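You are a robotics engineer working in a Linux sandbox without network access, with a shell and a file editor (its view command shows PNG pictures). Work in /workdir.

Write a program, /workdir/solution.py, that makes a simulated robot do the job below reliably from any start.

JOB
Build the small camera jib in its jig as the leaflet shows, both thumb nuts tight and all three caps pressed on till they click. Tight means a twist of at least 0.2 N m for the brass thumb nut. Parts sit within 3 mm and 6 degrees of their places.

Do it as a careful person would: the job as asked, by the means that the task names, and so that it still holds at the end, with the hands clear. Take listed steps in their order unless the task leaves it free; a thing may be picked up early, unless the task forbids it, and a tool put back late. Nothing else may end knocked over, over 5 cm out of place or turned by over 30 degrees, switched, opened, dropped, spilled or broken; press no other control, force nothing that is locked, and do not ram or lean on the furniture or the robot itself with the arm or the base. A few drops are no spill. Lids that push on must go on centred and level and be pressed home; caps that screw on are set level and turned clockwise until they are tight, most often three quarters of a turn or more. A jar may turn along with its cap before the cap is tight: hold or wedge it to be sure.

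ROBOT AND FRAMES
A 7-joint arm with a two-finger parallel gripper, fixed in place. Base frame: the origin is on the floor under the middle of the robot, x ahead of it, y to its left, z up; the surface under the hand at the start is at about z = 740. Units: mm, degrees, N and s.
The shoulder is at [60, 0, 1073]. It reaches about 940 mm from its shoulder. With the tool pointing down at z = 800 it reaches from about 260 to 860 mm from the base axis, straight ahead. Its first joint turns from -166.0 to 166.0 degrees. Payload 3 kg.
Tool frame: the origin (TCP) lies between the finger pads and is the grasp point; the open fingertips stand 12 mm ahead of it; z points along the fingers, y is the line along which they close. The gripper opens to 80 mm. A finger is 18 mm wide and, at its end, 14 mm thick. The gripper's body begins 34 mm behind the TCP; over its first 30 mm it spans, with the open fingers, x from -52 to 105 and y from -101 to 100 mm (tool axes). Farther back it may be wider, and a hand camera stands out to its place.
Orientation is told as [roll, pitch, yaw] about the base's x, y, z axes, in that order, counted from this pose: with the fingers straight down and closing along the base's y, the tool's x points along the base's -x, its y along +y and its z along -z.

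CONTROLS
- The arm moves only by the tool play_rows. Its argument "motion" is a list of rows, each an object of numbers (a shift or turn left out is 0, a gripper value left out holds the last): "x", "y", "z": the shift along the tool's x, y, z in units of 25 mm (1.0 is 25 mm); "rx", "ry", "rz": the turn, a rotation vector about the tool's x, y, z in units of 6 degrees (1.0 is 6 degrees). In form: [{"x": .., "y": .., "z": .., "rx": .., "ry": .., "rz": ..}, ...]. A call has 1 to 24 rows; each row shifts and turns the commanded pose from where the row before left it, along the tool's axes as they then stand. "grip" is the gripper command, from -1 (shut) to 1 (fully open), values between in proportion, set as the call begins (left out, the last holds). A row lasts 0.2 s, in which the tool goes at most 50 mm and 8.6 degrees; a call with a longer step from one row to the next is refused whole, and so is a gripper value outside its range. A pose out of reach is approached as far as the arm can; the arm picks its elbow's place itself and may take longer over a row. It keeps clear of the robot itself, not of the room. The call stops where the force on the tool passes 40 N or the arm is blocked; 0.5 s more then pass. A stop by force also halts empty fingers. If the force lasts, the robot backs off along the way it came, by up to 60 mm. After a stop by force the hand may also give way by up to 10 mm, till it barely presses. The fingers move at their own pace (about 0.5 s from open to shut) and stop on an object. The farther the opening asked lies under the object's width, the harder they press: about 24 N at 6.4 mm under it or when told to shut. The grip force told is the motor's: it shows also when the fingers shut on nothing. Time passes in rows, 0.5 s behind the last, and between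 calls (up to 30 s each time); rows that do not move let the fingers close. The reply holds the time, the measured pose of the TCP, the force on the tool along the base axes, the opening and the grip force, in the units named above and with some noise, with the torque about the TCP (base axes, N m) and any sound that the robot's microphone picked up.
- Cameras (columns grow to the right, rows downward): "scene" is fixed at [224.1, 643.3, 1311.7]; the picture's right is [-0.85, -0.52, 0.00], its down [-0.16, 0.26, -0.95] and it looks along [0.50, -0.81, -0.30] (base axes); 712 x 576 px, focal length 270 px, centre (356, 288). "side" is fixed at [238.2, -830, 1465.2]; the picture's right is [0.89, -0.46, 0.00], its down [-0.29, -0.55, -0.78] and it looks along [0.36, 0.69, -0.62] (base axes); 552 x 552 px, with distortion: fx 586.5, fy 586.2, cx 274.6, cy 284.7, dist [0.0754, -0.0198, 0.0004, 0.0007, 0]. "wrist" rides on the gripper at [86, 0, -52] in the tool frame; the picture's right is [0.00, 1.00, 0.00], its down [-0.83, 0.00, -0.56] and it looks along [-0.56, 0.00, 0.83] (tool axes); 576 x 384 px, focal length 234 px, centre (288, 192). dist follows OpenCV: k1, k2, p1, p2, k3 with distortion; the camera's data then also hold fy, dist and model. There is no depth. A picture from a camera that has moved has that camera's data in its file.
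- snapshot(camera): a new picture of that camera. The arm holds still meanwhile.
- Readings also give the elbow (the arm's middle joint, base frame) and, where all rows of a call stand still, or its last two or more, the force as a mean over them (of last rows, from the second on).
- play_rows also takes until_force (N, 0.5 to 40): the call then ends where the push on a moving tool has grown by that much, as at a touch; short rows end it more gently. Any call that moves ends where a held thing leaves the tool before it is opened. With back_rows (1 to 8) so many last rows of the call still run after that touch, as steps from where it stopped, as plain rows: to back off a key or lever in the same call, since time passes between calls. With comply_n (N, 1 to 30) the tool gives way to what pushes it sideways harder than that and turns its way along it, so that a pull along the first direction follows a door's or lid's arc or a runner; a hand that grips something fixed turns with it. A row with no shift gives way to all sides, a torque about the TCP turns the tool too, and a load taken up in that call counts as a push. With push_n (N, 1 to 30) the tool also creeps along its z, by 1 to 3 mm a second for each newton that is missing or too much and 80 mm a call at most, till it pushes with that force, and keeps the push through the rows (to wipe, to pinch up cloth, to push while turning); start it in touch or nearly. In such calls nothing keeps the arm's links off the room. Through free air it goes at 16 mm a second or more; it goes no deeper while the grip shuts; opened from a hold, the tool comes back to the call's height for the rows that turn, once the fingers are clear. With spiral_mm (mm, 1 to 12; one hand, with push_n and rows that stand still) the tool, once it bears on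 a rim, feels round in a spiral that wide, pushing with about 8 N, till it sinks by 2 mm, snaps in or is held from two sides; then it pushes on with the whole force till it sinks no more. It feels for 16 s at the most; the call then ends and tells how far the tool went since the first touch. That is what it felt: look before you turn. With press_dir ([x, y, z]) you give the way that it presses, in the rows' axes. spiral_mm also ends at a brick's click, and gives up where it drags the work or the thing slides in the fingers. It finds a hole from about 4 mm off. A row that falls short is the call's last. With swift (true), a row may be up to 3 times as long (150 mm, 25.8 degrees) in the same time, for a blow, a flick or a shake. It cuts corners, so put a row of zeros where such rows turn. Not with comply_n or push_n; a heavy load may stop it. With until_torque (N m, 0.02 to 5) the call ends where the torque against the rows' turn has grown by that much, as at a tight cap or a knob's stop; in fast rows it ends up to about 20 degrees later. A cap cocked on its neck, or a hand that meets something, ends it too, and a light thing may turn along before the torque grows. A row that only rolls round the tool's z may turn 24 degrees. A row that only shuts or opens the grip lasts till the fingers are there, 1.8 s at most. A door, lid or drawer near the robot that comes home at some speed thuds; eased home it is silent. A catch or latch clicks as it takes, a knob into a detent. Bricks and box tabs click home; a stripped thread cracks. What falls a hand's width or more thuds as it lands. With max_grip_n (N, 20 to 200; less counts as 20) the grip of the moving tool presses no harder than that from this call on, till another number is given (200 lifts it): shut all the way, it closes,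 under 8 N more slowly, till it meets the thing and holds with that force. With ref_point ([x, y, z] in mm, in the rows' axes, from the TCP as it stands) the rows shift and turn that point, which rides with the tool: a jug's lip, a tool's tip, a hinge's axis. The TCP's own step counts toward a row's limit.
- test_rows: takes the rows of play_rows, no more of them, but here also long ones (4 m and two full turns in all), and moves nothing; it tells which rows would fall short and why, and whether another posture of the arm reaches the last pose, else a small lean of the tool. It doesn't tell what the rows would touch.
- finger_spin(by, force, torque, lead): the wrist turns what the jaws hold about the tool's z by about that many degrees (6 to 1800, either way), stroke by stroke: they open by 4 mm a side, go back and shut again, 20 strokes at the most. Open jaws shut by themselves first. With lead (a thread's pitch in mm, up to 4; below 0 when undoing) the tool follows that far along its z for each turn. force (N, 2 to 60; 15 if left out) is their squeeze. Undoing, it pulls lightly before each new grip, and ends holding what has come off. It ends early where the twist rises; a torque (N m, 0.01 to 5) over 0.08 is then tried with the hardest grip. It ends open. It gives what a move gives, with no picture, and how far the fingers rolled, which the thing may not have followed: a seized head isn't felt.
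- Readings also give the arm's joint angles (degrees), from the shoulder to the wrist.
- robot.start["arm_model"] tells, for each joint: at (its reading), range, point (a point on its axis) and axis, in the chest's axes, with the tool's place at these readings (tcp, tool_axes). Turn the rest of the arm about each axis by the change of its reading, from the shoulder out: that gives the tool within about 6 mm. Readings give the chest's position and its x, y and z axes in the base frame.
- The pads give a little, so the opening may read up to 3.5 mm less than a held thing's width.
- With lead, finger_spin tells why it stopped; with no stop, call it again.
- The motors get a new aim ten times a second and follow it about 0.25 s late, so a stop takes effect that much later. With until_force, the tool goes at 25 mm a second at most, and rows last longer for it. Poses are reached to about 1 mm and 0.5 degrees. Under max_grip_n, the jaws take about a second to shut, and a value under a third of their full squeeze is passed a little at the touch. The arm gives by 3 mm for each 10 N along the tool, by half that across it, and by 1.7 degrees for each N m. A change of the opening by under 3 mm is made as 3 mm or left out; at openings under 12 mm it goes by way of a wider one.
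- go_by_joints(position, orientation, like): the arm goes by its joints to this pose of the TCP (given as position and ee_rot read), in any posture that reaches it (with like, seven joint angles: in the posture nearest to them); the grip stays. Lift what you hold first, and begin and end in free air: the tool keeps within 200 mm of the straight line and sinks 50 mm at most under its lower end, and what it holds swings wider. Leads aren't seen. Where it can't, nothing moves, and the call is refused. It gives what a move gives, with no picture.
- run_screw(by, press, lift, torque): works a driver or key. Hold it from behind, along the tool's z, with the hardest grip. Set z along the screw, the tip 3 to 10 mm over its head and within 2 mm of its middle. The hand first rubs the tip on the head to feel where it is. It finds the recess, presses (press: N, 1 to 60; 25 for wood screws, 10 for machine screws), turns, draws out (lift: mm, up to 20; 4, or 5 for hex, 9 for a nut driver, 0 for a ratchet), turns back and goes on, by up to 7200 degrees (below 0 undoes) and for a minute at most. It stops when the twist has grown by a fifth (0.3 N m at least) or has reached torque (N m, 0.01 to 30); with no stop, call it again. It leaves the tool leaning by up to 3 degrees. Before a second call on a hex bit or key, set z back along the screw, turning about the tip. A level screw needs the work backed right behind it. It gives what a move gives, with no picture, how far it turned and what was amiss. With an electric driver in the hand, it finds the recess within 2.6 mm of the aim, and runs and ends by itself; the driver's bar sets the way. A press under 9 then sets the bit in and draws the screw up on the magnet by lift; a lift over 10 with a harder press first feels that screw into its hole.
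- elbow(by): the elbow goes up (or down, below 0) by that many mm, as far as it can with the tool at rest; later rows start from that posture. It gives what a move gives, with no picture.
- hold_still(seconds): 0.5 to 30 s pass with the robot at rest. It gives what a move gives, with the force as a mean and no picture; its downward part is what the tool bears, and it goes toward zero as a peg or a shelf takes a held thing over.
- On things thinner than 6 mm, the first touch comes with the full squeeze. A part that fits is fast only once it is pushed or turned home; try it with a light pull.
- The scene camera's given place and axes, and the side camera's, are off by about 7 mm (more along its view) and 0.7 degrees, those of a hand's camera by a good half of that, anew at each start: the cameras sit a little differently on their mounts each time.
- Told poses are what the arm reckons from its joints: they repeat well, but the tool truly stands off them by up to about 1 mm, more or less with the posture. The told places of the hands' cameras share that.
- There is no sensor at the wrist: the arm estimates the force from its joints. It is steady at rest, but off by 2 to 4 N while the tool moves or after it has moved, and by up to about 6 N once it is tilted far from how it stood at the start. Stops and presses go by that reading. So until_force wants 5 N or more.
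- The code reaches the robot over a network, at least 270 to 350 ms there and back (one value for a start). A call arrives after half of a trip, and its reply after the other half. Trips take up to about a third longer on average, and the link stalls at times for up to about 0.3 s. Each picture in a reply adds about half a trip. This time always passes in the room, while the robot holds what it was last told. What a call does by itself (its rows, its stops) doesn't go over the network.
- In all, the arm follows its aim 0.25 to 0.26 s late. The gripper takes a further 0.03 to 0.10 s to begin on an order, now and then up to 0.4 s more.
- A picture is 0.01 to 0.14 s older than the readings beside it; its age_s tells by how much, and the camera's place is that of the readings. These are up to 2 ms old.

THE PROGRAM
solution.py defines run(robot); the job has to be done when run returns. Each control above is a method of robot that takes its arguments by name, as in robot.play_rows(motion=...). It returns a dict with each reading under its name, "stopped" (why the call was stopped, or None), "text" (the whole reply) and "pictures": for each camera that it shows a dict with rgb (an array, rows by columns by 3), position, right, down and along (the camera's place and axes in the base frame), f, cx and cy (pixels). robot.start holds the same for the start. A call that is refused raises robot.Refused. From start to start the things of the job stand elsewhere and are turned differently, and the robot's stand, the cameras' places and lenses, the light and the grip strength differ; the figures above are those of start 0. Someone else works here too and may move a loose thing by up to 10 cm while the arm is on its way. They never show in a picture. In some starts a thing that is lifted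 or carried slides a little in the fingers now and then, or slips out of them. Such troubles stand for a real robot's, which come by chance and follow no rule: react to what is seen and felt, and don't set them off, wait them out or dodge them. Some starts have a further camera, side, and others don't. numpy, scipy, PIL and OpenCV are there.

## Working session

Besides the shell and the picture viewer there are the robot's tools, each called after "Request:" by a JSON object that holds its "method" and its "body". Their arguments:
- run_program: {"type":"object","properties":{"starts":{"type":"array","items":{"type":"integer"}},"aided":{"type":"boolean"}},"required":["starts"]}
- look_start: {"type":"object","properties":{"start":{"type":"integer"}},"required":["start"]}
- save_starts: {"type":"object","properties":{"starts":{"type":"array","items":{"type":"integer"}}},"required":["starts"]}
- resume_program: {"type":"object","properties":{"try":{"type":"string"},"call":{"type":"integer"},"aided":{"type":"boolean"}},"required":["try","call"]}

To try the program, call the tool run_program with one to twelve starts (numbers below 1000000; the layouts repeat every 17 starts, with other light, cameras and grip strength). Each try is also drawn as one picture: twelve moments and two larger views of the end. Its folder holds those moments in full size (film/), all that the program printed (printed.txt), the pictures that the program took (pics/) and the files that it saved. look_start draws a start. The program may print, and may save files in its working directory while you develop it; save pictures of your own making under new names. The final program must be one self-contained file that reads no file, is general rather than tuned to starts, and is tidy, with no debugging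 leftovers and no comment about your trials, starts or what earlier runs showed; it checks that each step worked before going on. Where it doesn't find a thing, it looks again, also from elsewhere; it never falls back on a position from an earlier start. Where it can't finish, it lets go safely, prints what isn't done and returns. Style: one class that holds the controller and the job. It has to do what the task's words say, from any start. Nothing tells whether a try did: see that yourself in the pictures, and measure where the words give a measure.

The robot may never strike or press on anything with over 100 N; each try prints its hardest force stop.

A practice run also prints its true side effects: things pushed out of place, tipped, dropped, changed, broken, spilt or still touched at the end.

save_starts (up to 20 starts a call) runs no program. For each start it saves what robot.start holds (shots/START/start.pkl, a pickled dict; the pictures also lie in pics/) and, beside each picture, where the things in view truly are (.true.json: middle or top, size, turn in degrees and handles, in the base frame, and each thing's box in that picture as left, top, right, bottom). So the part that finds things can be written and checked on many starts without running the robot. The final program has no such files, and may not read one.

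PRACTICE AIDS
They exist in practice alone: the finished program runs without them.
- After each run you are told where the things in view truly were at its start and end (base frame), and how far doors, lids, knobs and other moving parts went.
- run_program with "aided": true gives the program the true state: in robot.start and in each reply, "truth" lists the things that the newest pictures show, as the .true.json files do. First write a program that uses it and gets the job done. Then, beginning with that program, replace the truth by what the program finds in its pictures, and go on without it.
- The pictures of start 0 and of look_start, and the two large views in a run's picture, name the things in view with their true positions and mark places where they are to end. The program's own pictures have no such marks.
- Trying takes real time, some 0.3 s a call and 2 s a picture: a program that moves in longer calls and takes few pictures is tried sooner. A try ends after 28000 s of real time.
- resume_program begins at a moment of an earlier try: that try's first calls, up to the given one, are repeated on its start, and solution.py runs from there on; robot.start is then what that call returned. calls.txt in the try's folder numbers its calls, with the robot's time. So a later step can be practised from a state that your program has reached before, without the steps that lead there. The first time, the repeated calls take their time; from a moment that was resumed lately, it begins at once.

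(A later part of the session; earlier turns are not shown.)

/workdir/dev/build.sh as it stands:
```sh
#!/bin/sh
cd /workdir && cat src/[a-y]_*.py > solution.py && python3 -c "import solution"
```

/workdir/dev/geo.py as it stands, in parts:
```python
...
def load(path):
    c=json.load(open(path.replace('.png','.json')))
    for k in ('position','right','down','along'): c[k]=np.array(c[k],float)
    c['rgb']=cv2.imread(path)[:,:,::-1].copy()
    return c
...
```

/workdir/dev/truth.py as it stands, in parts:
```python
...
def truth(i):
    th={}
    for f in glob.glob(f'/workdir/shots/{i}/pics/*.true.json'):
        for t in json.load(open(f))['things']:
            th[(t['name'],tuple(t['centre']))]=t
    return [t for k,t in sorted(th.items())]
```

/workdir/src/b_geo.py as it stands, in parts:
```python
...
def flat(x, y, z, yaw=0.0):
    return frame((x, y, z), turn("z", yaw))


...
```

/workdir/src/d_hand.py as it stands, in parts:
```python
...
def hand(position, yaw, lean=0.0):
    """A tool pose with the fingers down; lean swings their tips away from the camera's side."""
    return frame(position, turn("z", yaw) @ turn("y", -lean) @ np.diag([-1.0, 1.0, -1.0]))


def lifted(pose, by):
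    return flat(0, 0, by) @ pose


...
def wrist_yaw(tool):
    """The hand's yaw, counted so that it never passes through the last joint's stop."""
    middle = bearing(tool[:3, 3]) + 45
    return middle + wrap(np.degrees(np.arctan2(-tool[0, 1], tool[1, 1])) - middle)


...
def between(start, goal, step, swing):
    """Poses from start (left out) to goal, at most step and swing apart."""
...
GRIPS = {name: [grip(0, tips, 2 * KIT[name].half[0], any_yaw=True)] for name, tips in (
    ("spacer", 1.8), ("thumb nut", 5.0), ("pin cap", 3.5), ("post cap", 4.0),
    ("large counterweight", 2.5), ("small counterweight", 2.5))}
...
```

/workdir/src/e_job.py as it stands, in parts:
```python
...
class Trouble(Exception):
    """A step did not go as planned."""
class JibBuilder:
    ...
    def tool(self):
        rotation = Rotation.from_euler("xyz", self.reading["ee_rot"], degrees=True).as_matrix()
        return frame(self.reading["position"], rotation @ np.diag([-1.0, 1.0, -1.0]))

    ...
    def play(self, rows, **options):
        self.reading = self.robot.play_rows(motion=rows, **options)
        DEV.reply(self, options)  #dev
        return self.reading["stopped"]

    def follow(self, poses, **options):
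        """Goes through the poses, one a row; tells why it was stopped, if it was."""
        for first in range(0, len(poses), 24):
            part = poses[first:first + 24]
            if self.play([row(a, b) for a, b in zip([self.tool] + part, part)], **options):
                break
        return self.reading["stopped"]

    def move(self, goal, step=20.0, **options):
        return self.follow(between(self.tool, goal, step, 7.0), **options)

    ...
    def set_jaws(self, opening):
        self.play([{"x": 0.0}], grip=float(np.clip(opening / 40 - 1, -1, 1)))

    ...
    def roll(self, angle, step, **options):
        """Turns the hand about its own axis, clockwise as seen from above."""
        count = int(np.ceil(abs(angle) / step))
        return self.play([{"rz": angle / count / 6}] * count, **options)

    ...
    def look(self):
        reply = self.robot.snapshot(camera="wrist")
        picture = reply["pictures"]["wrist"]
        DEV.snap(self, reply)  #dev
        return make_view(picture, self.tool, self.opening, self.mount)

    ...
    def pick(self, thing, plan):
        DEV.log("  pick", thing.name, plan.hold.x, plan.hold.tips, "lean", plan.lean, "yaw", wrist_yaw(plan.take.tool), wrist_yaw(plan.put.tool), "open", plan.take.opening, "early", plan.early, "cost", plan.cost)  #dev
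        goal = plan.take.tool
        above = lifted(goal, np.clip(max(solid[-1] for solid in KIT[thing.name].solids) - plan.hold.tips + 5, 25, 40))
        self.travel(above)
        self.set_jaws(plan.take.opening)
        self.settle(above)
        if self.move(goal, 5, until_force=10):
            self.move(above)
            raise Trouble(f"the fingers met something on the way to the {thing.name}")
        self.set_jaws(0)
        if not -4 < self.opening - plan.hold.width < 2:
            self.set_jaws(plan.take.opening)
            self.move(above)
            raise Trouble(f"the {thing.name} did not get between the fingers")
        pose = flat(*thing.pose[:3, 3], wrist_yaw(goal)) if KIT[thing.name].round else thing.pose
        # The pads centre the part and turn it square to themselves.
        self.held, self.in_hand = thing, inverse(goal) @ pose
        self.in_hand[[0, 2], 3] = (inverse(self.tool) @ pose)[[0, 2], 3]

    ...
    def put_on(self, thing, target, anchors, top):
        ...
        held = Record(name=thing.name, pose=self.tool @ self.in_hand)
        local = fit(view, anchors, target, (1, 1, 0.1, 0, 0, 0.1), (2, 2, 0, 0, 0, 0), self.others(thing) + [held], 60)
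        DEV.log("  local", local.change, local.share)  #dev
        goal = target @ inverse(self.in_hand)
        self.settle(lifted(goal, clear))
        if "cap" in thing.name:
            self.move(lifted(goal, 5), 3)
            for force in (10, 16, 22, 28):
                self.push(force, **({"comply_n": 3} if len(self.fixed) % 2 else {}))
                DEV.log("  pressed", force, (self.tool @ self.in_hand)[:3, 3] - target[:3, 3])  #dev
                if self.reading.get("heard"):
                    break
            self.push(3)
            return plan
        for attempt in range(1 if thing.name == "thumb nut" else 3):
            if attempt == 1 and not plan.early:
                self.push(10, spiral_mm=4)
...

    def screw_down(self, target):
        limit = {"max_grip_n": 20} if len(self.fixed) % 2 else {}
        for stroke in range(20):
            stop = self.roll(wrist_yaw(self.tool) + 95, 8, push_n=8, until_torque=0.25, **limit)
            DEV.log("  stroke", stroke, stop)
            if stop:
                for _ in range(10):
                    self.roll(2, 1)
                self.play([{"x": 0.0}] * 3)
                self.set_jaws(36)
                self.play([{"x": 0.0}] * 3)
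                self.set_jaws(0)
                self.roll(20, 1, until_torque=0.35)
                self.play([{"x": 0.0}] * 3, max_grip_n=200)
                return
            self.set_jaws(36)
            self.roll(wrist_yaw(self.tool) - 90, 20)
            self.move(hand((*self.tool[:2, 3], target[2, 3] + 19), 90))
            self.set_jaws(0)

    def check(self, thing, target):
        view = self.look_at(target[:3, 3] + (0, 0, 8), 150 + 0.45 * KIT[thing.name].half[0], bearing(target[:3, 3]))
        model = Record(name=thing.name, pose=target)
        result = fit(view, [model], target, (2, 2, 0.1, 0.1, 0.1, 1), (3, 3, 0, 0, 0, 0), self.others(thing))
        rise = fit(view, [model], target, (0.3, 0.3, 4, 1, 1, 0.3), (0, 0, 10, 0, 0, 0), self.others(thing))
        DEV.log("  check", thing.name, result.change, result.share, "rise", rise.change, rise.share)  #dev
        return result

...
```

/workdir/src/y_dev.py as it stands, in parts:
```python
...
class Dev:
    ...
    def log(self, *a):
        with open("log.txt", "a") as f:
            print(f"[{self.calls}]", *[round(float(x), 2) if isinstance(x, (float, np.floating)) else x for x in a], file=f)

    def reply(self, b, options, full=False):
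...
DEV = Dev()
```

```bash
cd /workdir && tail -14 runs/013_start3/log.txt | cut -c1-260; echo; awk '/STEP 8/,/STEP 10/' runs/013_start7/log.txt | grep -A32 "down" | cut -c1-200
```

```text
[75]     > grip=1 [793.3, -76.0, 850.0] [0.1, -0.1, -5.7] F [0.3, -0.2, 0.5] T [-0.05, 0.19, 0.06] w 79.8 0.0  
[76]     >  [521.3, -373.0, 821.0] [0.1, 0.0, -39.2] F [0.4, 0.0, 1.2] T [0.01, 0.13, 0.05] w 79.8 0.0  
[77]   seen spacer [ 523.65 -372.64  740.  ] 0.0 0.83 was [ 522.99 -373.42  740.  ]
[77]   pick spacer 0 1.8 lean 0 yaw -45.0 0.0 open 38 early 0 cost 9.45
[78]     >  [523.2, -372.6, 778.4] [-0.2, -0.2, -45.1] F [0.9, -0.2, 1.3] T [-0.01, 0.19, 0.1] w 79.8 0.1  
[79]     > grip=-0.05 [523.0, -372.2, 778.2] [-0.2, -0.2, -45.1] F [0.4, 0.2, 1.4] T [0.04, 0.18, 0.14] w 37.8 0.1  
[79]    miss [-0.77  0.15 -0.6 ] [-0.2  0.2 -0.1]
[80]     >  [523.9, -372.5, 779.2] [0.3, 0.0, -44.5] F [-0.6, 0.4, 0.4] T [-0.13, -0.06, 0.11] w 37.8 0.1  
[80]    miss [ 0.08 -0.27  0.4 ] [ 0.3 -0.   0.5]
[81]     >  [524.0, -372.5, 779.3] [-0.4, 0.3, -45.0] F [-0.5, 0.1, 0.1] T [-0.05, -0.13, -0.04] w 37.8 0.0  
[82]     > until_force=10 [523.7, -372.3, 753.4] [-0.1, -0.1, -45.0] F [-1.0, 0.8, 3.1] T [-0.01, 0.02, 0.11] w 37.8 0.1  
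[83]     > grip=-1 [524.0, -372.4, 753.6] [0.0, -0.1, -45.2] F [-0.1, 0.1, 0.8] T [-0.06, 0.04, 0.15] w 29.0 5.5 STOP row 1: the force on the tool passed its limit at 40 N (the readings are from after the stop) 
[84]     > grip=-0.05 [523.9, -372.3, 753.4] [0.0, 0.0, -45.2] F [0.1, 0.6, 1.0] T [-0.08, 0.1, 0.06] w 37.8 0.2  
[85]     >  [523.3, -372.6, 779.1] [0.0, -0.1, -45.2] F [-0.4, 1.1, -0.6] T [-0.14, -0.04, -0.14] w 37.8 0.1  

[211]   down [ 0.16 -0.65  6.9 ]
[212]     > push_n=8 until_torque=0.25 [792.5, -75.4, 808.9] [0.0, -0.2, -95.0] F [1.5, -2.2, 8.0] T [0.03, 0.42, 0.09] w 24.8 20.8  
[212]   stroke 0 None
[213]     > grip=-0.1 [792.3, -75.5, 808.8] [0.0, -0.2, -94.9] F [1.7, -1.0, 1.5] T [0.09, 0.27, 0.1] w 36.0 0.0  
[214]     >  [792.5, -74.2, 804.1] [-0.1, 0.0, 90.1] F [1.0, -1.6, 0.2] T [0.06, 0.21, 0.09] w 36.0 0.0  
[215]     >  [792.3, -74.0, 805.3] [-0.2, 0.0, 89.6] F [1.6, -1.2, 2.0] T [0.05, 0.32, 0.06] w 36.0 0.0  
[216]     > grip=-1 [792.3, -74.0, 805.2] [-0.1, 0.0, 89.6] F [2.1, -1.1, 1.2] T [0.01, 0.37, 0.08] w 25.2 21.3  
[217]     > push_n=8 until_torque=0.25 [792.7, -76.1, 804.0] [0.0, 0.0, -95.1] F [1.5, -4.6, 5.7] T [0.05, 0.22, 0.13] w 25.2 20.6  
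[217]   stroke 1 None
[218]     > grip=-0.1 [792.7, -76.2, 804.1] [0.0, 0.0, -95.2] F [1.2, -2.2, 1.0] T [0.11, 0.26, 0.09] w 36.0 0.0  
[219]     >  [791.7, -74.3, 799.9] [0.3, 0.2, 90.7] F [1.7, -2.1, -0.7] T [0.15, 0.22, 0.09] w 36.0 0.1  
[220]     >  [791.9, -74.4, 804.8] [0.0, -0.3, 89.7] F [1.9, -2.5, 0.3] T [0.18, 0.27, 0.02] w 36.0 0.1  
[221]     > grip=-1 [792.2, -74.2, 804.8] [0.0, -0.3, 89.8] F [2.6, -2.7, 0.0] T [0.16, 0.35, 0.02] w 25.2 21.3  
[222]     > push_n=8 until_torque=0.25 [792.4, -76.3, 803.1] [0.2, 0.1, -95.1] F [-0.8, -3.1, 7.9] T [0.1, 0.42, 0.09] w 25.2 20.5  
[222]   stroke 2 None
[223]     > grip=-0.1 [792.5, -76.3, 803.1] [0.1, 0.2, -95.0] F [2.1, -0.9, -0.3] T [0.1, 0.32, 0.08] w 36.0 0.0  
[224]     >  [792.7, -74.8, 798.9] [0.0, 0.1, 90.4] F [1.1, -1.1, 0.9] T [0.11, 0.17, 0.16] w 36.0 0.0  
[225]     >  [792.3, -74.4, 804.6] [-0.3, -0.4, 89.4] F [0.2, -1.8, 0.0] T [0.21, 0.17, -0.02] w 36.0 0.1  
[226]     > grip=-1 [792.3, -74.3, 804.5] [-0.3, -0.4, 89.4] F [0.5, -2.0, 0.4] T [0.19, 0.16, -0.01] w 25.2 21.1  
[227]     > push_n=8 until_torque=0.25 [792.6, -76.1, 803.4] [0.2, 0.1, -95.0] F [-1.5, -2.1, 8.5] T [0.11, 0.29, 0.06] w 25.2 20.7  
[227]   stroke 3 None
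[228]     > grip=-0.1 [792.6, -76.2, 803.4] [0.1, 0.2, -95.0] F [1.3, -0.1, 0.3] T [0.11, 0.23, 0.06] w 36.0 0.0  
[229]     >  [792.1, -73.8, 799.1] [0.0, -0.1, 90.5] F [2.1, -2.9, 0.8] T [0.25, 0.36, 0.06] w 36.0 0.0  
[230]     >  [791.6, -73.9, 804.4] [0.0, -0.2, 89.5] F [0.7, -1.3, 0.1] T [0.19, 0.14, -0.01] w 36.0 0.0  
[231]     > grip=-1 [792.0, -73.9, 804.5] [0.0, -0.2, 89.5] F [1.8, -1.4, 0.6] T [0.19, 0.13, 0.01] w 25.2 21.1  
[232]     > push_n=8 until_torque=0.25 [793.3, -74.9, 803.7] [0.0, -0.5, 18.4] F [1.7, -3.0, 1.5] T [0.13, 0.34, 0.25] w 25.2 21.1 STOP row 10: the torque grew by the amount asked 
[232]   stroke 4 stopped in row 10: the torque grew by the amount asked; the commanded pose is now the measured one
[233]     >  [793.3, -74.9, 803.7] [0.0, -0.6, 16.5] F [1.7, -1.2, 1.1] T [-0.05, 0.38, 0.25] w 25.2 21.2  
[234]     >  [793.3, -75.0, 803.7] [0.0, -0.6, 14.6] F [1.8, 0.0, 0.5] T [-0.11, 0.41, 0.2] w 25.2 20.8  
[235]     >  [793.3, -75.1, 803.6] [0.0, -0.6, 12.5] F [1.3, -1.7, 1.7] T [0.14, 0.37, 0.15] w 25.2 20.9  
[236]     >  [793.4, -75.1, 803.6] [0.0, -0.6, 10.7] F [1.3, -1.1, 2.1] T [0.07, 0.33, 0.17] w 25.2 21.8  
[237]     >  [793.4, -75.1, 803.6] [0.0, -0.5, 8.6] F [0.4, -0.5, -0.7] T [-0.04, 0.27, 0.2] w 25.2 20.7  
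[238]     >  [793.4, -75.1, 803.6] [0.0, -0.5, 6.7] F [1.5, -1.0, 0.7] T [0.03, 0.35, 0.17] w 25.2 20.7  
--
[265]   down [-0.37 -0.72  6.3 ]
[266]     > push_n=8 until_torque=0.25 max_grip_n=20 [738.1, -75.5, 808.8] [0.0, -0.4, -94.7] F [-4.2, -2.1, 9.3] T [0.03, 0.4, 0.01] w 25.2 21.0  
[266]   stroke 0 None
[267]     > grip=-0.1 [738.0, -75.5, 808.8] [0.0, -0.3, -94.7] F [1.3, -0.6, 1.2] T [0.0, 0.28, -0.02] w 36.4 0.1  
[268]     >  [738.2, -74.6, 804.7] [0.3, 0.2, 90.2] F [1.6, -0.6, 0.3] T [-0.01, 0.31, 0.01] w 36.4 0.0  
[269]     >  [737.8, -74.3, 804.6] [-0.3, 0.0, 89.9] F [1.6, -1.2, 1.1] T [0.06, 0.35, 0.0] w 36.4 0.1  
[270]     > grip=-1 [737.8, -74.3, 805.2] [-0.4, 0.0, 89.9] F [3.0, -2.2, 1.0] T [0.19, 0.43, -0.01] w 25.5 21.1  
[271]     > push_n=8 until_torque=0.25 max_grip_n=20 [737.8, -75.9, 803.9] [0.4, -0.2, -95.0] F [-0.9, -3.6, 7.9] T [0.13, 0.45, -0.04] w 25.5 20.9  
[271]   stroke 1 None
[272]     > grip=-0.1 [737.8, -76.0, 803.9] [0.4, -0.1, -94.9] F [2.3, -0.3, 2.3] T [0.14, 0.37, -0.04] w 35.4 0.0  
[273]     >  [737.7, -74.7, 800.9] [-0.2, 0.0, 90.1] F [1.7, -1.3, 2.3] T [0.1, 0.29, 0.06] w 35.4 0.1  
[274]     >  [737.5, -74.2, 804.2] [-0.2, 0.0, 89.7] F [1.1, -0.8, 0.1] T [0.06, 0.22, 0.03] w 35.4 0.0  
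[275]     > grip=-1 [737.6, -74.2, 804.1] [-0.2, 0.0, 89.7] F [1.2, -0.9, 1.3] T [0.06, 0.2, 0.03] w 25.5 21.0  
[276]     > push_n=8 until_torque=0.25 max_grip_n=20 [737.8, -76.1, 802.6] [0.2, 0.1, -95.1] F [-2.5, -5.0, 8.5] T [-0.01, 0.43, 0.03] w 25.2 21.4  
[276]   stroke 2 None
[277]     > grip=-0.1 [737.8, -76.1, 802.7] [0.2, 0.2, -94.9] F [1.5, -1.4, 1.5] T [-0.03, 0.28, 0.04] w 36.4 0.1  
[278]     >  [738.1, -74.8, 798.7] [-0.1, 0.0, 90.0] F [1.9, -2.0, 0.2] T [0.11, 0.32, -0.06] w 36.4 0.1  
[279]     >  [738.3, -74.2, 804.5] [-0.1, 0.1, 89.8] F [2.3, -1.6, 0.2] T [0.23, 0.31, -0.25] w 36.4 0.0  
[280]     > grip=-1 [737.9, -74.2, 804.6] [-0.1, 0.1, 89.8] F [1.8, -1.5, -0.3] T [0.25, 0.3, -0.21] w 25.2 21.4  
[281]     > push_n=8 until_torque=0.25 max_grip_n=20 [738.3, -74.5, 804.4] [-0.1, 0.1, 41.5] F [0.9, -2.2, 1.3] T [0.14, 0.25, 0.07] w 25.2 21.2 STOP row 7: the torque grew by the amount asked 
[281]   stroke 3 stopped in row 7: the torque grew by the amount asked; the commanded pose is now the measured one
[282]     >  [738.4, -74.6, 804.4] [-0.1, 0.1, 39.4] F [0.3, -2.4, 0.2] T [0.1, 0.2, 0.08] w 25.2 21.6  
[283]     >  [738.4, -74.6, 804.4] [-0.1, 0.1, 37.6] F [1.9, 0.0, -0.7] T [-0.04, 0.43, 0.06] w 25.2 20.7  
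[284]     >  [738.4, -74.6, 804.4] [-0.1, 0.1, 35.3] F [1.9, -1.4, 0.3] T [0.06, 0.33, 0.01] w 25.2 20.5  
[285]     >  [738.4, -74.7, 804.4] [-0.1, 0.1, 33.4] F [0.7, -0.3, -0.6] T [-0.09, 0.27, 0.04] w 25.2 21.2  
[286]     >  [738.4, -74.7, 804.4] [-0.1, 0.1, 31.5] F [2.2, -1.2, 0.9] T [-0.02, 0.4, 0.02] w 25.2 21.0  
[287]     >  [738.4, -74.7, 804.4] [-0.1, 0.1, 29.7] F [1.5, -2.7, -0.1] T [0.12, 0.35, 0.03] w 25.2 21.8  
[288]     >  [738.4, -74.7, 804.4] [-0.1, 0.1, 27.5] F [0.8, -2.0, -1.0] T [0.13, 0.21, 0.03] w 25.2 21.3  
[289]     >  [738.4, -74.8, 804.2] [-0.1, 0.1, 25.6] F [1.7, -1.0, -0.2] T [0.04, 0.28, 0.01] w 25.2 20.6  
[290]     >  [738.4, -74.8, 804.1] [-0.1, 0.1, 23.4] F [1.6, -0.1, 1.0] T [-0.04, 0.27, -0.03] w 25.2 21.2  
[291]     >  [738.5, -74.8, 804.1] [-0.1, 0.1, 21.6] F [1.9, -0.5, 0.9] T [0.0, 0.31, 0.01] w 25.2 20.7  
[292]     >  [738.5, -74.8, 804.1] [-0.1, 0.1, 21.6] F [1.9, -0.3, 1.0] T [0.0, 0.29, -0.01] w 25.2 21.4  
[293]     > grip=-0.1 [738.5, -74.8, 804.2] [-0.1, 0.1, 21.6] F [1.9, -0.1, 0.9] T [0.01, 0.31, -0.03] w 36.0 0.2  
```

```bash
cd /workdir && awk '/STEP 10/,0' runs/013_start7/log.txt | grep -E "STEP|push_n|pressed|down|TEXT|local|check" | cut -c1-230; grep -B1 -A3 "spiral" runs/013_start7/log.txt | cut -c1-300 | head -40
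```

```text
[302] STEP 10 pin cap t 585.8
[312]   local [ 0.51  0.38 -0.01  0.    0.   -0.02] 0.78
[314]     > push_n=10 [792.6, -314.9, 803.7] [0.1, -6.2, -29.8] F [-1.6, 0.8, 9.6] T [-0.03, 0.47, 0.01] w 19.0 20.5  
[314]   pressed 10 [-0.47 -0.36  1.1 ]
[315]     > push_n=16 [792.6, -315.5, 801.5] [0.0, -6.4, -29.8] F [-4.1, -1.1, 16.4] T [0.0, 0.39, 0.0] w 19.0 21.2  ('EXTRA', {'heard': 'snap'})
[315]   pressed 16 [-0.43 -1.01 -1.1 ]
[316]     > push_n=3 [792.6, -315.4, 801.5] [0.0, -6.2, -29.8] F [-0.1, -3.2, 3.1] T [-0.04, 0.35, 0.0] w 19.0 21.3  
[321]   check pin cap [-0.01  0.24 -0.02  0.   -0.01  0.  ] 0.82 rise [ 0.16  0.05 -0.25 -0.11 -0.19 -0.  ] 0.79
[321] STEP 11 pin cap t 619.4
[330]   local [ 0.33  0.18  0.01 -0.    0.    0.01] 0.7
[334]     > push_n=10 comply_n=3 [736.9, -314.4, 802.4] [0.2, -0.6, -30.2] F [-0.5, -0.4, 10.1] T [0.16, 0.33, 0.07] w 19.0 21.1  
[334]   pressed 10 [ 0.04 -0.65  1.11]
[335]     > push_n=16 comply_n=3 [736.3, -314.4, 801.0] [0.2, -0.9, -30.2] F [-1.5, -0.5, 15.9] T [0.18, 0.3, 0.08] w 19.0 20.7  ('EXTRA', {'heard': 'snap'})
[335]   pressed 16 [-0.5  -0.69 -0.28]
[336]     > push_n=3 [735.8, -314.4, 801.1] [0.2, -0.6, -30.2] F [3.0, -2.5, 3.2] T [0.16, 0.17, 0.1] w 19.0 20.9  
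[341]   check pin cap [-0.54  0.17  0.   -0.   -0.01  0.  ] 0.93 rise [-0.11 -0.03 -0.46 -0.31 -0.54  0.  ] 0.93
[341] STEP 12 large counterweight t 651.9
[350]   local [-0.21  0.51 -0.02 -0.   -0.   -0.  ] 0.99
[351]   down [ 0.41  0.3  -0.2 ]
[356]   check large counterweight [-0.34  1.53 -0.05 -0.    0.03  0.  ] 0.72 rise [ 0.17  1.08 -0.72 -0.47  0.1   0.  ] 0.73
[356] STEP 13 small counterweight t 679.5
[365]   local [-0.47  0.68 -0.   -0.   -0.    0.01] 0.69
[368]   down [ 0.09  0.37 -0.  ]
[373]   check small counterweight [-0.35  1.2  -0.02  0.    0.   -0.  ] 0.82 rise [ 0.08  0.92 -0.62 -0.73 -0.31 -0.  ] 0.85
[373] STEP 14 post cap t 706.9
[382]   local [-0.23  0.47 -0.   -0.   -0.    0.02] 0.66
[386]     > push_n=10 [738.7, 55.4, 828.8] [0.0, -0.2, 0.0] F [-0.9, -1.0, 10.1] T [-0.03, 0.5, 0.01] w 27.5 20.8  
[386]   pressed 10 [ 0.57 -0.05  1.2 ]
[387]     > push_n=16 [739.5, 55.4, 827.5] [0.0, -0.5, 0.0] F [-3.1, -1.8, 15.4] T [-0.01, 0.38, 0.03] w 27.5 21.5  ('EXTRA', {'heard': 'snap'})
[387]   pressed 16 [ 1.45 -0.05 -0.1 ]
[388]     > push_n=3 [738.5, 55.5, 827.6] [0.0, -0.3, 0.0] F [3.3, -2.4, 1.5] T [0.05, 0.25, 0.09] w 27.5 21.0  
[393]   check post cap [ 0.1   0.9  -0.01 -0.   -0.01  0.  ] 0.88 rise [ 0.16  0.54 -0.03 -1.17 -0.2  -0.  ] 0.91
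[100]   down [ 0.45 -0.25 26.4 ]
[101]     > push_n=10 spiral_mm=4 [737.8, -74.8, 779.9] [-0.6, 0.0, 0.0] F [0.7, -1.9, 2.3] T [0.03, 0.15, 0.1] w 20.7 21.3 STOP row 8: it sank and bears again, or is held from two sides ('EXTRA', {'the tool went since the first touch': [-0.7, -0.1, -26.3]})
[101] TEXT : [[1.0, 0.0, 0.0], [0.0, 1.0, 0.0], [0.0, 0.0, 1.0]]
stopped in row 8: it sank and bears again, or is held from two sides; the commanded pose is now the measured one
[101]   down [-0.45 -0.67  0.1 ]
```

```bash
cd /workdir && python3 - <<'EOF'
p='src/e_job.py'; s=open(p).read()
a=s.index('    def screw_down'); b=s.index('    def check(self')
s=s[:a]+'''    def screw_down(self, target):
        limit = {"max_grip_n": 20} if len(self.fixed) % 2 else {}
        for stroke in range(17):
            count = 20
            angle = wrist_yaw(self.tool) + 95
            self.play([{"rz": angle / count / 6, "z": 2 / 25 / count}] * count, **limit)
            self.play([{"x": 0.0}] * 3)
            before = self.reading["torque"][2]
            self.set_jaws(36)
            self.play([{"x": 0.0}] * 3)
            DEV.log("  stroke", stroke, "twist", before - self.reading["torque"][2], before, "z", self.tool[2, 3], wrist_yaw(self.tool))
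            if stroke < 16:
                self.follow(between(self.tool, hand((*self.tool[:2, 3], target[2, 3] + 18.5), 90), 20, 8))
                self.set_jaws(0)
        self.play([{"x": 0.0}], max_grip_n=200)

'''+s[b:]
s=s.replace('''        self.set_jaws(0)
        if not -4 < self.opening''','''        if self.set_jaws(0):
            self.move(lifted(self.tool, 1))
            self.set_jaws(0)
        if not -4 < self.opening''')
s=s.replace('''        self.play([{"x": 0.0}], grip=float''','''        return self.play([{"x": 0.0}], grip=float''')
s=s.replace('''**({"comply_n": 3} if len(self.fixed) % 2 else {})''','comply_n=3')
open(p,'w').write(s)
p='src/d_hand.py'; s=open(p).read()
s=s.replace('("spacer", 1.8)','("spacer", 2.3)')
open(p,'w').write(s)
EOF
dev/build.sh
```

```text
(no output)
```

Request:
{"method": "run_program", "body": {"starts": [3,7]}}

```text
start 3: the program crashed; ended at 1095 s after 499 calls; force stops 0; side effects: none; picture: runs/014_start3/film.png
truly, at the start (base frame, mm): mast bracket middle [831.0, 157.0, 761.0], turned -122.0 degrees; camera bracket middle [750.0, -449.0, 763.0], turned -88.0 degrees; spacer middle [590.0, -294.0, 744.0], turned -99.0 degrees; spacer middle [446.0, -336.0, 744.0], turned -64.0 degrees; spacer middle [522.0, -372.0, 744.0], turned -124.0 degrees; spacer middle [597.0, -443.0, 744.0], turned -107.0 degrees; jib boom middle [535.0, -100.0, 765.0], turned -91.0 degrees; leveling bar middle [627.0, -53.0, 746.0], turned -103.0 degrees; large counterweight middle [473.0, 18.0, 747.0], turned -86.0 degrees; small counterweight middle [686.0, 126.0, 746.0], turned -95.0 degrees; brass thumb nut middle [630.0, 125.0, 748.0], turned -101.0 degrees; pin cap middle [629.0, -516.0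, 747.0], turned -92.0 degrees; brass thumb nut middle [822.0, 242.0, 748.0], turned -110.0 degrees; pin cap middle [717.0, -528.0, 747.0], turned -76.0 degrees; post cap middle [537.0, 166.0, 748.0], turned -117.0 degrees
truly, at the end (base frame, mm): mast bracket middle [748.0, -75.0, 773.0], turned -90.0 degrees; camera bracket middle [756.0, -331.0, 775.0], turned -90.0 degrees; spacer middle [793.0, -75.0, 770.0], turned -70.0 degrees; spacer middle [792.0, -316.0, 770.0], turned -20.0 degrees; spacer middle [738.0, -75.0, 770.0], turned -81.0 degrees; spacer middle [738.0, -315.0, 770.0], turned -62.0 degrees; jib boom middle [738.0, -130.0, 799.0], turned -90.0 degrees; leveling bar middle [793.0, -196.0, 780.0], turned 90.0 degrees; large counterweight middle [737.0, 54.0, 793.0], turned -26.0 degrees; small counterweight middle [738.0, 55.0, 806.0], turned -170.0 degrees; brass thumb nut middle [793.0, -75.0, 794.0], turned -147.0 degrees; pin cap middle [738.0, -315.0, 794.0], turned -77.0 degrees; brass thumb nut middle [738.0, -75.0, 794.0], turned -148.0 degrees; pin cap middle [793.0, -315.0, 794.0], turned -73.0 degrees; post cap middle [537.0, 166.0, 748.0], turned -117.0 degrees; leaflet middle [1015.0, -171.0, 873.0], turned -89.0 degrees
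Traceback (most recent call last):
  File "solution.py", line 1051, in run
    JibBuilder(robot).build()
    ~~~~~~~~~~~~~~~~~~~~~~~^^
  File "solution.py", line 1047, in build
    self.mount_part(*step)
    ~~~~~~~~~~~~~~~^^^^^^^
  File "solution.py", line 1010, in mount_part
    thing = self.nearest(name)
  File "solution.py", line 1003, in nearest
    raise Trouble(f"no {name} was found")
<run_path>.Trouble: no post cap was found

start 7: the program ran to its end; ended at 1175 s after 546 calls; force stops 0; side effects: none; picture: runs/014_start7/film.png
truly, at the start (base frame, mm): mast bracket middle [758.0, 118.0, 761.0], turned -96.0 degrees; camera bracket middle [807.0, -448.0, 763.0], turned -58.0 degrees; spacer middle [715.0, -459.0, 744.0], turned -56.0 degrees; spacer middle [508.0, -345.0, 744.0], turned -57.0 degrees; spacer middle [625.0, -385.0, 744.0], turned -67.0 degrees; spacer middle [576.0, -455.0, 744.0], turned -119.0 degrees; jib boom middle [561.0, -120.0, 765.0], turned -92.0 degrees; leveling bar middle [653.0, -113.0, 746.0], turned -87.0 degrees; large counterweight middle [604.0, 157.0, 747.0], turned -85.0 degrees; small counterweight middle [652.0, 305.0, 746.0], turned -116.0 degrees; brass thumb nut middle [847.0, 204.0, 748.0], turned -100.0 degrees; pin cap middle [614.0, -528.0, 747.0], turned -113.0 degrees; brass thumb nut middle [796.0, 263.0, 748.0], turned -117.0 degrees; pin cap middle [666.0, -539.0, 747.0], turned -67.0 degrees; post cap middle [622.0, 237.0, 748.0], turned -107.0 degrees
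truly, at the end (base frame, mm): mast bracket middle [748.0, -75.0, 773.0], turned -90.0 degrees; camera bracket middle [756.0, -331.0, 775.0], turned -90.0 degrees; spacer middle [792.0, -315.0, 770.0], turned -26.0 degrees; spacer middle [738.0, -74.0, 770.0], turned -4.0 degrees; spacer middle [794.0, -74.0, 770.0], turned -35.0 degrees; spacer middle [738.0, -314.0, 770.0], turned -73.0 degrees; jib boom middle [738.0, -130.0, 799.0], turned -90.0 degrees; leveling bar middle [793.0, -195.0, 780.0], turned -90.0 degrees; large counterweight middle [738.0, 55.0, 793.0], turned -40.0 degrees; small counterweight middle [739.0, 55.0, 806.0], turned -146.0 degrees; brass thumb nut middle [793.0, -75.0, 794.0], turned -128.0 degrees; pin cap middle [738.0, -315.0, 794.0], turned -98.0 degrees; brass thumb nut middle [738.0, -75.0, 794.0], turned -152.0 degrees; pin cap middle [793.0, -315.0, 794.0], turned -52.0 degrees; post cap middle [738.0, 55.0, 821.0], turned -138.0 degrees; leaflet middle [982.0, -78.0, 873.0], turned -76.0 degrees
```

```bash
cd /workdir && for k in 3 7; do echo == $k; grep -E "  stroke|heard" runs/014_start$k/log.txt | grep -v "push_n" | awk '{ if ($2=="stroke") printf "%s:%s(%s)@%d ", $3,$5,$6,$10; else print }'; echo; done; grep -B7 -A1 "stroke 14" runs/014_start3/log.txt | cut -c1-170
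```

```text
== 3
0:0.03(0.11)@0 1:0.0(0.02)@0 2:-0.03(-0.02)@0 3:-0.09(0.04)@0 4:-0.02(0.1)@0 5:-0.01(0.06)@0 6:-0.03(-0.02)@0 7:0.0(0.11)@0 8:-0.01(0.14)@0 9:0.0(0.18)@0 10:-0.02(-0.03)@0 11:-0.02(0.05)@0 12:0.24(0.3)@0 13:0.34(0.34)@0 14:0.22(0.24)@0 15:0.3(0.33)@0 16:0.13(0.19)@0 0:0.01(0.0)@0 1:-0.06(-0.02)@0 2:-0.1(-0.01)@0 3:0.1(0.16)@0 4:-0.1(-0.05)@0 5:-0.01(0.08)@0 6:0.01(0.0)@0 7:-0.14(-0.03)@0 8:0.01(-0.02)@0 9:0.01(0.09)@0 10:-0.03(0.13)@0 11:0.0(0.07)@0 12:-0.02(0.05)@0 13:0.1(0.1)@0 14:0.18(0.3)@0 15:0.09(0.13)@0 16:0.04(0.15)@0 
== 7
0:0.04(0.12)@0 1:0.02(-0.02)@0 2:0.0(0.25)@0 3:0.02(-0.03)@0 4:0.01(0.08)@0 5:-0.02(-0.06)@0 6:0.0(0.0)@0 7:0.01(0.07)@0 8:0.04(0.06)@0 9:-0.01(0.03)@0 10:0.02(0.04)@0 11:-0.01(0.0)@0 12:0.12(0.16)@0 13:0.1(0.09)@0 14:0.14(0.15)@0 15:0.08(0.2)@0 16:0.1(0.19)@0 0:0.01(0.1)@0 1:-0.04(0.1)@0 2:0.0(-0.02)@0 3:-0.02(0.04)@0 4:-0.01(0.11)@0 5:0.03(0.07)@0 6:0.02(0.06)@0 7:0.0(-0.02)@0 8:0.0(-0.02)@0 9:-0.03(0.05)@0 10:-0.02(0.07)@0 11:0.05(0.05)@0 12:0.15(0.18)@0 13:0.11(0.2)@0 14:0.15(0.14)@0 15:-0.01(0.02)@0 16:-0.03(-0.01)@0 
[255]   stroke 13 twist 0.34 0.34 z 799.3 -95.2
[256]     >  [795.0, -76.6, 804.0] [0.2, -0.2, 90.4] F [-0.5, 0.0, 0.7] T [0.01, -0.05, 0.07] w 36.0 0.1  
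[257]     > grip=-1 [794.3, -76.6, 803.6] [0.1, -0.2, 90.2] F [-3.3, 0.7, 1.9] T [-0.04, -0.03, 0.1] w 24.8 39.8  
[258]     >  [794.1, -76.2, 803.3] [-0.1, 0.0, -94.9] F [-4.1, 1.2, 4.1] T [0.06, 0.05, 0.3] w 24.8 40.2  
[259]     >  [794.1, -76.2, 803.3] [-0.1, 0.0, -95.1] F [-4.2, 1.6, 4.1] T [-0.01, 0.04, 0.24] w 24.8 39.8  
[260]     > grip=-0.1 [794.0, -76.3, 803.2] [-0.1, 0.0, -95.2] F [0.5, 0.4, 0.6] T [-0.06, 0.09, 0.01] w 36.0 0.1  
[261]     >  [794.0, -76.2, 803.3] [-0.1, 0.0, -95.2] F [0.5, 0.4, 0.6] T [-0.05, 0.09, 0.02] w 36.0 0.1  
[261]   stroke 14 twist 0.22 0.24 z 803.3 -95.2
[262]     >  [794.9, -76.3, 802.8] [0.2, 0.1, 90.1] F [0.0, 0.0, 0.6] T [-0.06, -0.04, 0.04] w 36.0 0.0  
--
[385]   stroke 13 twist 0.1 0.1 z 803.6 -95.1
[386]     >  [739.3, -76.1, 802.1] [0.3, -0.1, 90.2] F [-0.1, -0.4, 0.9] T [0.05, 0.16, 0.0] w 36.4 0.0  
[387]     > grip=-1 [739.0, -75.6, 801.7] [0.2, -0.1, 90.0] F [-0.1, 0.1, 1.9] T [0.08, 0.21, 0.06] w 25.2 18.9  
[388]     > max_grip_n=20 [739.0, -76.2, 800.3] [0.1, 0.2, -94.9] F [-2.7, -1.3, 4.1] T [-0.02, 0.1, 0.36] w 25.5 20.4  
[389]     >  [739.0, -76.2, 800.3] [0.1, 0.2, -94.9] F [-3.2, -0.8, 5.0] T [-0.03, 0.19, 0.3] w 25.2 19.7  
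[390]     > grip=-0.1 [738.9, -75.4, 799.9] [0.1, 0.2, -95.0] F [-0.8, -0.4, 1.5] T [0.05, 0.03, 0.11] w 36.4 0.0  
[391]     >  [738.9, -75.5, 800.0] [0.1, 0.2, -94.9] F [-0.8, -0.3, 1.3] T [0.04, 0.03, 0.12] w 36.4 0.0  
[391]   stroke 14 twist 0.18 0.3 z 800.0 -94.9
[392]     >  [739.0, -75.7, 804.8] [0.3, 0.2, 89.8] F [-0.1, 0.6, 1.6] T [-0.1, 0.02, 0.07] w 36.4 0.1  
```

```bash
cd /workdir && python3 - <<'EOF'
p='src/e_job.py'; s=open(p).read()
a=s.index('    def screw_down'); b=s.index('    def check(self')
s=s[:a]+'''    def screw_down(self, target):
        for stroke in range(14):
            count = 16
            angle = wrist_yaw(self.tool) + 95
            self.play([{"rz": angle / count / 6, "z": 2 / 25 / count}] * count)
            self.set_jaws(36)
            self.follow(between(self.tool, hand((*self.tool[:2, 3], target[2, 3] + 18.5), 90), 20, 8))
            self.set_jaws(0)
        xy = self.tool[:2, 3].copy()
        first = sum(t.name == "thumb nut" for t in self.fixed) == 0
        for tips, push in ((6.5, 0), (2, 0), (10, 0), (4, 0)) if first else ((6.5, 0), (6.5, 12), (9, 20), (12, 0)):
            self.set_jaws(36)
            self.move(hand((*xy, target[2, 3] + 12 + tips), 30))
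            out = []
            for limit in (0.15, 0.22, 0.3, 0.38, 0.5, 2):
                self.set_jaws(0)
                if push:
                    self.push(push, 5)
                self.play([{"x": 0.0}] * 2)
                t0, y0 = self.reading["torque"][2], wrist_yaw(self.tool)
                stop = self.play([{"rz": 1.5 / 6}] * 10, until_torque=limit)
                t1, y1, w = self.reading["torque"][2], wrist_yaw(self.tool), self.opening
                if push:
                    self.push(2, 5)
                self.set_jaws(36)
                t2 = self.reading["torque"][2]
                out.append(f"{limit}:{'S' if stop else '-'} d{y0 - y1:.1f} t{t1 - t0:.2f}/{t1 - t2:.2f} w{w}")
            DEV.log("  test", tips, push, round(self.tool[2, 3], 1), " | ".join(out))
        if not first:
            self.move(lifted(self.tool, 40))
            raise Trouble("end of experiment")

'''+s[b:]
open(p,'w').write(s)
EOF
dev/build.sh
```

```text
(no output)
```

Request:
{"method": "run_program", "body": {"starts": [7]}}

```text
start 7: the program crashed; ended at 1193 s after 580 calls; force stops 1, the hardest at 40 N; side effects: none; picture: runs/015_start7/film.png
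truly, at the start (base frame, mm): mast bracket middle [758.0, 118.0, 761.0], turned -96.0 degrees; camera bracket middle [807.0, -448.0, 763.0], turned -58.0 degrees; spacer middle [715.0, -459.0, 744.0], turned -56.0 degrees; spacer middle [508.0, -345.0, 744.0], turned -57.0 degrees; spacer middle [625.0, -385.0, 744.0], turned -67.0 degrees; spacer middle [576.0, -455.0, 744.0], turned -119.0 degrees; jib boom middle [561.0, -120.0, 765.0], turned -92.0 degrees; leveling bar middle [653.0, -113.0, 746.0], turned -87.0 degrees; large counterweight middle [604.0, 157.0, 747.0], turned -85.0 degrees; small counterweight middle [652.0, 305.0, 746.0], turned -116.0 degrees; brass thumb nut middle [847.0, 204.0, 748.0], turned -100.0 degrees; pin cap middle [614.0, -528.0, 747.0], turned -113.0 degrees; brass thumb nut middle [796.0, 263.0, 748.0], turned -117.0 degrees; pin cap middle [666.0, -539.0, 747.0], turned -67.0 degrees; post cap middle [622.0, 237.0, 748.0], turned -107.0 degrees
truly, at the end (base frame, mm): mast bracket middle [748.0, -75.0, 773.0], turned -90.0 degrees; camera bracket middle [756.0, -331.0, 775.0], turned -90.0 degrees; spacer middle [738.0, -74.0, 770.0], turned -25.0 degrees; spacer middle [794.0, -315.0, 770.0], turned -12.0 degrees; spacer middle [793.0, -74.0, 770.0], turned -31.0 degrees; spacer middle [739.0, -315.0, 770.0], turned -76.0 degrees; jib boom middle [738.0, -130.0, 799.0], turned -90.0 degrees; leveling bar middle [793.0, -194.0, 780.0], turned -90.0 degrees; large counterweight middle [604.0, 157.0, 747.0], turned -85.0 degrees; small counterweight middle [652.0, 305.0, 746.0], turned -116.0 degrees; brass thumb nut middle [793.0, -75.0, 794.0], turned -129.0 degrees; pin cap middle [614.0, -528.0, 747.0], turned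 -113.0 degrees; brass thumb nut middle [738.0, -75.0, 794.0], turned -149.0 degrees; pin cap middle [666.0, -539.0, 747.0], turned -67.0 degrees; post cap middle [622.0, 237.0, 748.0], turned -107.0 degrees; leaflet middle [982.0, -78.0, 873.0], turned -76.0 degrees
Traceback (most recent call last):
  File "solution.py", line 1067, in run
    JibBuilder(robot).build()
    ~~~~~~~~~~~~~~~~~~~~~~~^^
  File "solution.py", line 1063, in build
    self.mount_part(*step)
    ~~~~~~~~~~~~~~~^^^^^^^
  File "solution.py", line 1029, in mount_part
    self.screw_down(target)
    ~~~~~~~~~~~~~~~^^^^^^^^
  File "solution.py", line 1006, in screw_down
    raise Trouble("end of experiment")
<run_path>.Trouble: end of experiment
```

```bash
cd /workdir && grep -E "  test|heard|limit at" runs/015_start7/log.txt | cut -c1-300
```

```text
[299]   test 6.5 0 804.6 0.15:S d10.2 t-0.08/-0.08 w25.2 | 0.22:- d14.9 t0.00/0.05 w25.2 | 0.3:S d10.3 t0.02/-0.06 w25.2 | 0.38:- d14.9 t0.10/0.05 w25.2 | 0.5:- d14.8 t0.04/0.12 w25.5 | 2:- d14.9 t0.10/0.10 w25.2
[325]   test 2 0 799.7 0.15:S d5.9 t0.04/-0.07 w25.2 | 0.22:S d4.8 t-0.09/-0.07 w25.2 | 0.3:- d14.7 t0.05/0.08 w25.5 | 0.38:- d15.1 t0.09/0.12 w25.2 | 0.5:- d14.9 t0.16/0.21 w25.2 | 2:- d15.0 t0.16/0.07 w25.5
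[351]   test 10 0 808.6 0.15:S d13.8 t-0.08/-0.02 w24.8 | 0.22:S d1.4 t0.00/-0.07 w24.8 | 0.3:- d14.7 t0.00/0.03 w24.8 | 0.38:- d14.8 t0.11/0.07 w24.5 | 0.5:- d14.3 t-0.03/0.11 w24.8 | 2:- d14.9 t-0.02/-0.03 w24.8
[377]   test 4 0 801.7 0.15:S d1.9 t-0.05/-0.08 w25.2 | 0.22:- d14.6 t0.14/0.15 w25.2 | 0.3:- d14.8 t0.04/0.05 w25.2 | 0.38:- d14.9 t0.09/0.09 w25.2 | 0.5:- d14.8 t0.14/0.20 w25.2 | 2:- d14.9 t0.06/0.03 w25.2
[431]     > grip=-1 [737.9, -73.9, 802.9] [0.2, -0.3, 90.8] F [1.4, -0.3, 0.2] T [-0.04, 0.32, -0.08] w 25.5 21.6 STOP row 1: the force on the tool passed its limit at 40 N (the readings are from after the stop) 
[477]   test 6.5 0 804.6 0.15:S d9.5 t-0.10/-0.13 w25.2 | 0.22:S d2.2 t-0.10/-0.10 w25.2 | 0.3:- d14.6 t0.07/0.09 w24.8 | 0.38:- d14.8 t0.25/0.16 w25.2 | 0.5:- d14.8 t0.11/0.10 w25.2 | 2:- d15.2 t0.06/0.03 w24.8
[515]   test 6.5 12 797.9 0.15:S d13.1 t0.01/-0.02 w25.2 | 0.22:S d12.4 t-0.26/-0.09 w25.2 | 0.3:S d0.5 t-0.01/-0.09 w25.2 | 0.38:S d7.0 t0.03/0.04 w25.2 | 0.5:S d3.2 t0.09/0.05 w25.2 | 2:- d14.8 t0.00/0.12 w25.5
[553]   test 9 20 798.2 0.15:S d0.8 t-0.07/-0.11 w25.5 | 0.22:S d0.4 t-0.08/-0.15 w25.5 | 0.3:S d0.9 t-0.12/-0.11 w25.5 | 0.38:S d0.8 t0.11/-0.03 w25.5 | 0.5:S d7.7 t0.03/-0.05 w25.2 | 2:- d14.2 t0.31/0.21 w25.2
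[579]   test 12 0 809.7 0.15:S d14.0 t-0.03/-0.07 w24.8 | 0.22:- d14.6 t0.09/0.08 w24.8 | 0.3:- d14.4 t0.01/0.12 w25.2 | 0.38:- d14.6 t0.12/0.13 w24.8 | 0.5:- d14.9 t0.03/0.07 w24.8 | 2:- d14.6 t0.22/0.07 w25.2
```

```bash
cd /workdir && for d in runs/006_start*; do echo -n "$d "; grep "grip': -1" $d/log.txt | awk '{print $NF}' | sort -n | tail -1; done; python3 - <<'EOF'
import json,glob
f=sorted(glob.glob('/workdir/shots/7/pics/*wrist*.true.json'))
print(f)
d=json.load(open(f[0])); print(str(d)[:600])
EOF
python3 - <<'EOF'
p='/workdir/src/e_job.py'; s=open(p).read()
a=s.index('    def screw_down'); b=s.index('    def check(self')
s=s[:a]+'''    def screw_down(self, target):
        def angle(what):
            self.look()
            nuts = [t for t in DEV.truth if "nut" in str(t.get("name", t))]
            near = min(nuts, key=lambda t: np.linalg.norm(np.subtract(t["middle"][:2], target[:2, 3])))
            DEV.log("  test", what, {k: v for k, v in near.items() if "turn" in k or k == "middle"})

        def stroke(sweep, tips=6.5, **options):
            self.follow(between(self.tool, hand((*xy, target[2, 3] + 12 + tips), -95 + sweep), 20, 8))
            self.set_jaws(0)
            count = int(sweep / 12) + 1
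            self.play([{"rz": sweep / count / 6, "z": 1.5 / 25 / count}] * count, **options)
            before = self.reading["torque"][2]
            self.set_jaws(36)
            return round(before - self.reading["torque"][2], 2)

        first = sum(t.name == "thumb nut" for t in self.fixed) == 0
        angle("set on")
        self.play([{"x": 0.0}], max_grip_n=20)
        self.play([{"rz": 95 / 8 / 6, "z": 2 / 25 / 8}] * 8)
        xy = self.tool[:2, 3].copy()
        self.set_jaws(36)
        for _ in range(12):
            stroke(185)
            xy = self.tool[:2, 3].copy()
        angle("run down")
        angle(("20 N", [stroke(30) for _ in range(3)]))
        if first:
            for force in (25, 30, 35, 200):
                self.play([{"x": 0.0}], max_grip_n=force)
                angle((force, [stroke(30) for _ in range(4)]))
        else:
            angle(("tips 2", [stroke(30, 2) for _ in range(2)]))
            angle(("tips 11", [stroke(30, 11) for _ in range(2)]))
        for force, opening in ((30, 0), (30, 16)) if not first else ():
            self.move(lifted(self.tool, target[2, 3] + 16 + 12 + 5 - self.tool[2, 3]))
            self.set_jaws(opening)
            self.move(hand((*xy, target[2, 3] + 16 + 12 + 5), -50))
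            self.move(lifted(self.tool, -7), 2)
            self.push(force, comply_n=3)
            t0 = self.reading["torque"][2]
            self.roll(40, 5, push_n=force)
            t1 = self.reading["torque"][2]
            self.push(2)
            self.move(lifted(self.tool, 8))
            self.set_jaws(36)
            angle(("top", force, opening, round(t1 - t0, 2)))
        self.play([{"x": 0.0}], max_grip_n=200)
        if self.grip_most < 30:
            for _ in range(3):
                self.follow(between(self.tool, hand((*xy, target[2, 3] + 18.5), 0), 20, 8))
                self.set_jaws(50)
                self.play([{"rz": 18 / 6}] * 5, grip=-1)
                self.set_jaws(36)
                angle("impact")
            self.reading = self.robot.finger_spin(by=200, force=60, torque=0.5, lead=1.25)
            DEV.reply(self, {})
            angle("finger_spin")
        if not first:
            self.move(lifted(self.tool, 40))
            raise Trouble("end of experiment")

'''+s[b:]
s=s.replace('''        pose = flat(*thing.pose[:3, 3], wrist_yaw(goal)) if''','''        self.grip_most = self.reading["grip_force"]
        pose = flat(*thing.pose[:3, 3], wrist_yaw(goal)) if''')
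open(p,'w').write(s)
EOF
dev/build.sh
```

```text
runs/006_start1 runs/006_start2 runs/006_start3 runs/006_start4 runs/006_start5 runs/006_start6 runs/006_start7 runs/006_start8 runs/006_start9 ['/workdir/shots/7/pics/000_wrist.true.json']
{'time_s': 0.0, 'things': [{'name': 'mast bracket', 'centre': [758.0, 118.0, 761.0], 'size': [25.0, 124.0, 42.0], 'yaw': -96.0, 'tilt': 0, 'foot_top_z': [740.0, 782.0], 'box': [330, 228, 356, 275]}, {'name': 'camera bracket', 'centre': [807.0, -448.0, 763.0], 'size': [57.0, 108.0, 45.0], 'yaw': -58.0, 'tilt': 0, 'foot_top_z': [740.0, 785.0], 'box': [73, 242, 138, 281]}, {'name': 'spacer', 'centre': [715.0, -459.0, 744.0], 'size': [22.0, 22.0, 8.0], 'yaw': -56.0, 'tilt': 0, 'foot_top_z': [740.0, 748.0], 'box': [83, 229, 96, 238]}, {'name': 'spacer', 'centre': [508.0, -345.0, 744.0], 'size': [22grep: runs/006_start1/log.txt: No such file or directory
grep: runs/006_start2/log.txt: No such file or directory
grep: runs/006_start3/log.txt: No such file or directory
grep: runs/006_start4/log.txt: No such file or directory
grep: runs/006_start5/log.txt: No such file or directory
grep: runs/006_start6/log.txt: No such file or directory
grep: runs/006_start7/log.txt: No such file or directory
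grep: runs/006_start8/log.txt: No such file or directory
grep: runs/006_start9/log.txt: No such file or directory
```

```bash
cd /workdir && python3 - <<'EOF'
p='/workdir/src/e_job.py'; s=open(p).read()
s=s.replace('''            nuts = [t for t in DEV.truth if "nut" in str(t.get("name", t))]
            near = min(nuts, key=lambda t: np.linalg.norm(np.subtract(t["middle"][:2], target[:2, 3])))
            DEV.log("  test", what, {k: v for k, v in near.items() if "turn" in k or k == "middle"})
''','''            things = DEV.truth["things"] if isinstance(DEV.truth, dict) else DEV.truth
            DEV.log("  test", what, [(t.get("centre"), t.get("yaw")) for t in things if "nut" in t["name"]
                                     and np.linalg.norm(np.subtract(t["centre"][:2], target[:2, 3])) < 20] or str(things)[:300])
''')
open(p,'w').write(s)
EOF
dev/build.sh
```

```text
(no output)
```

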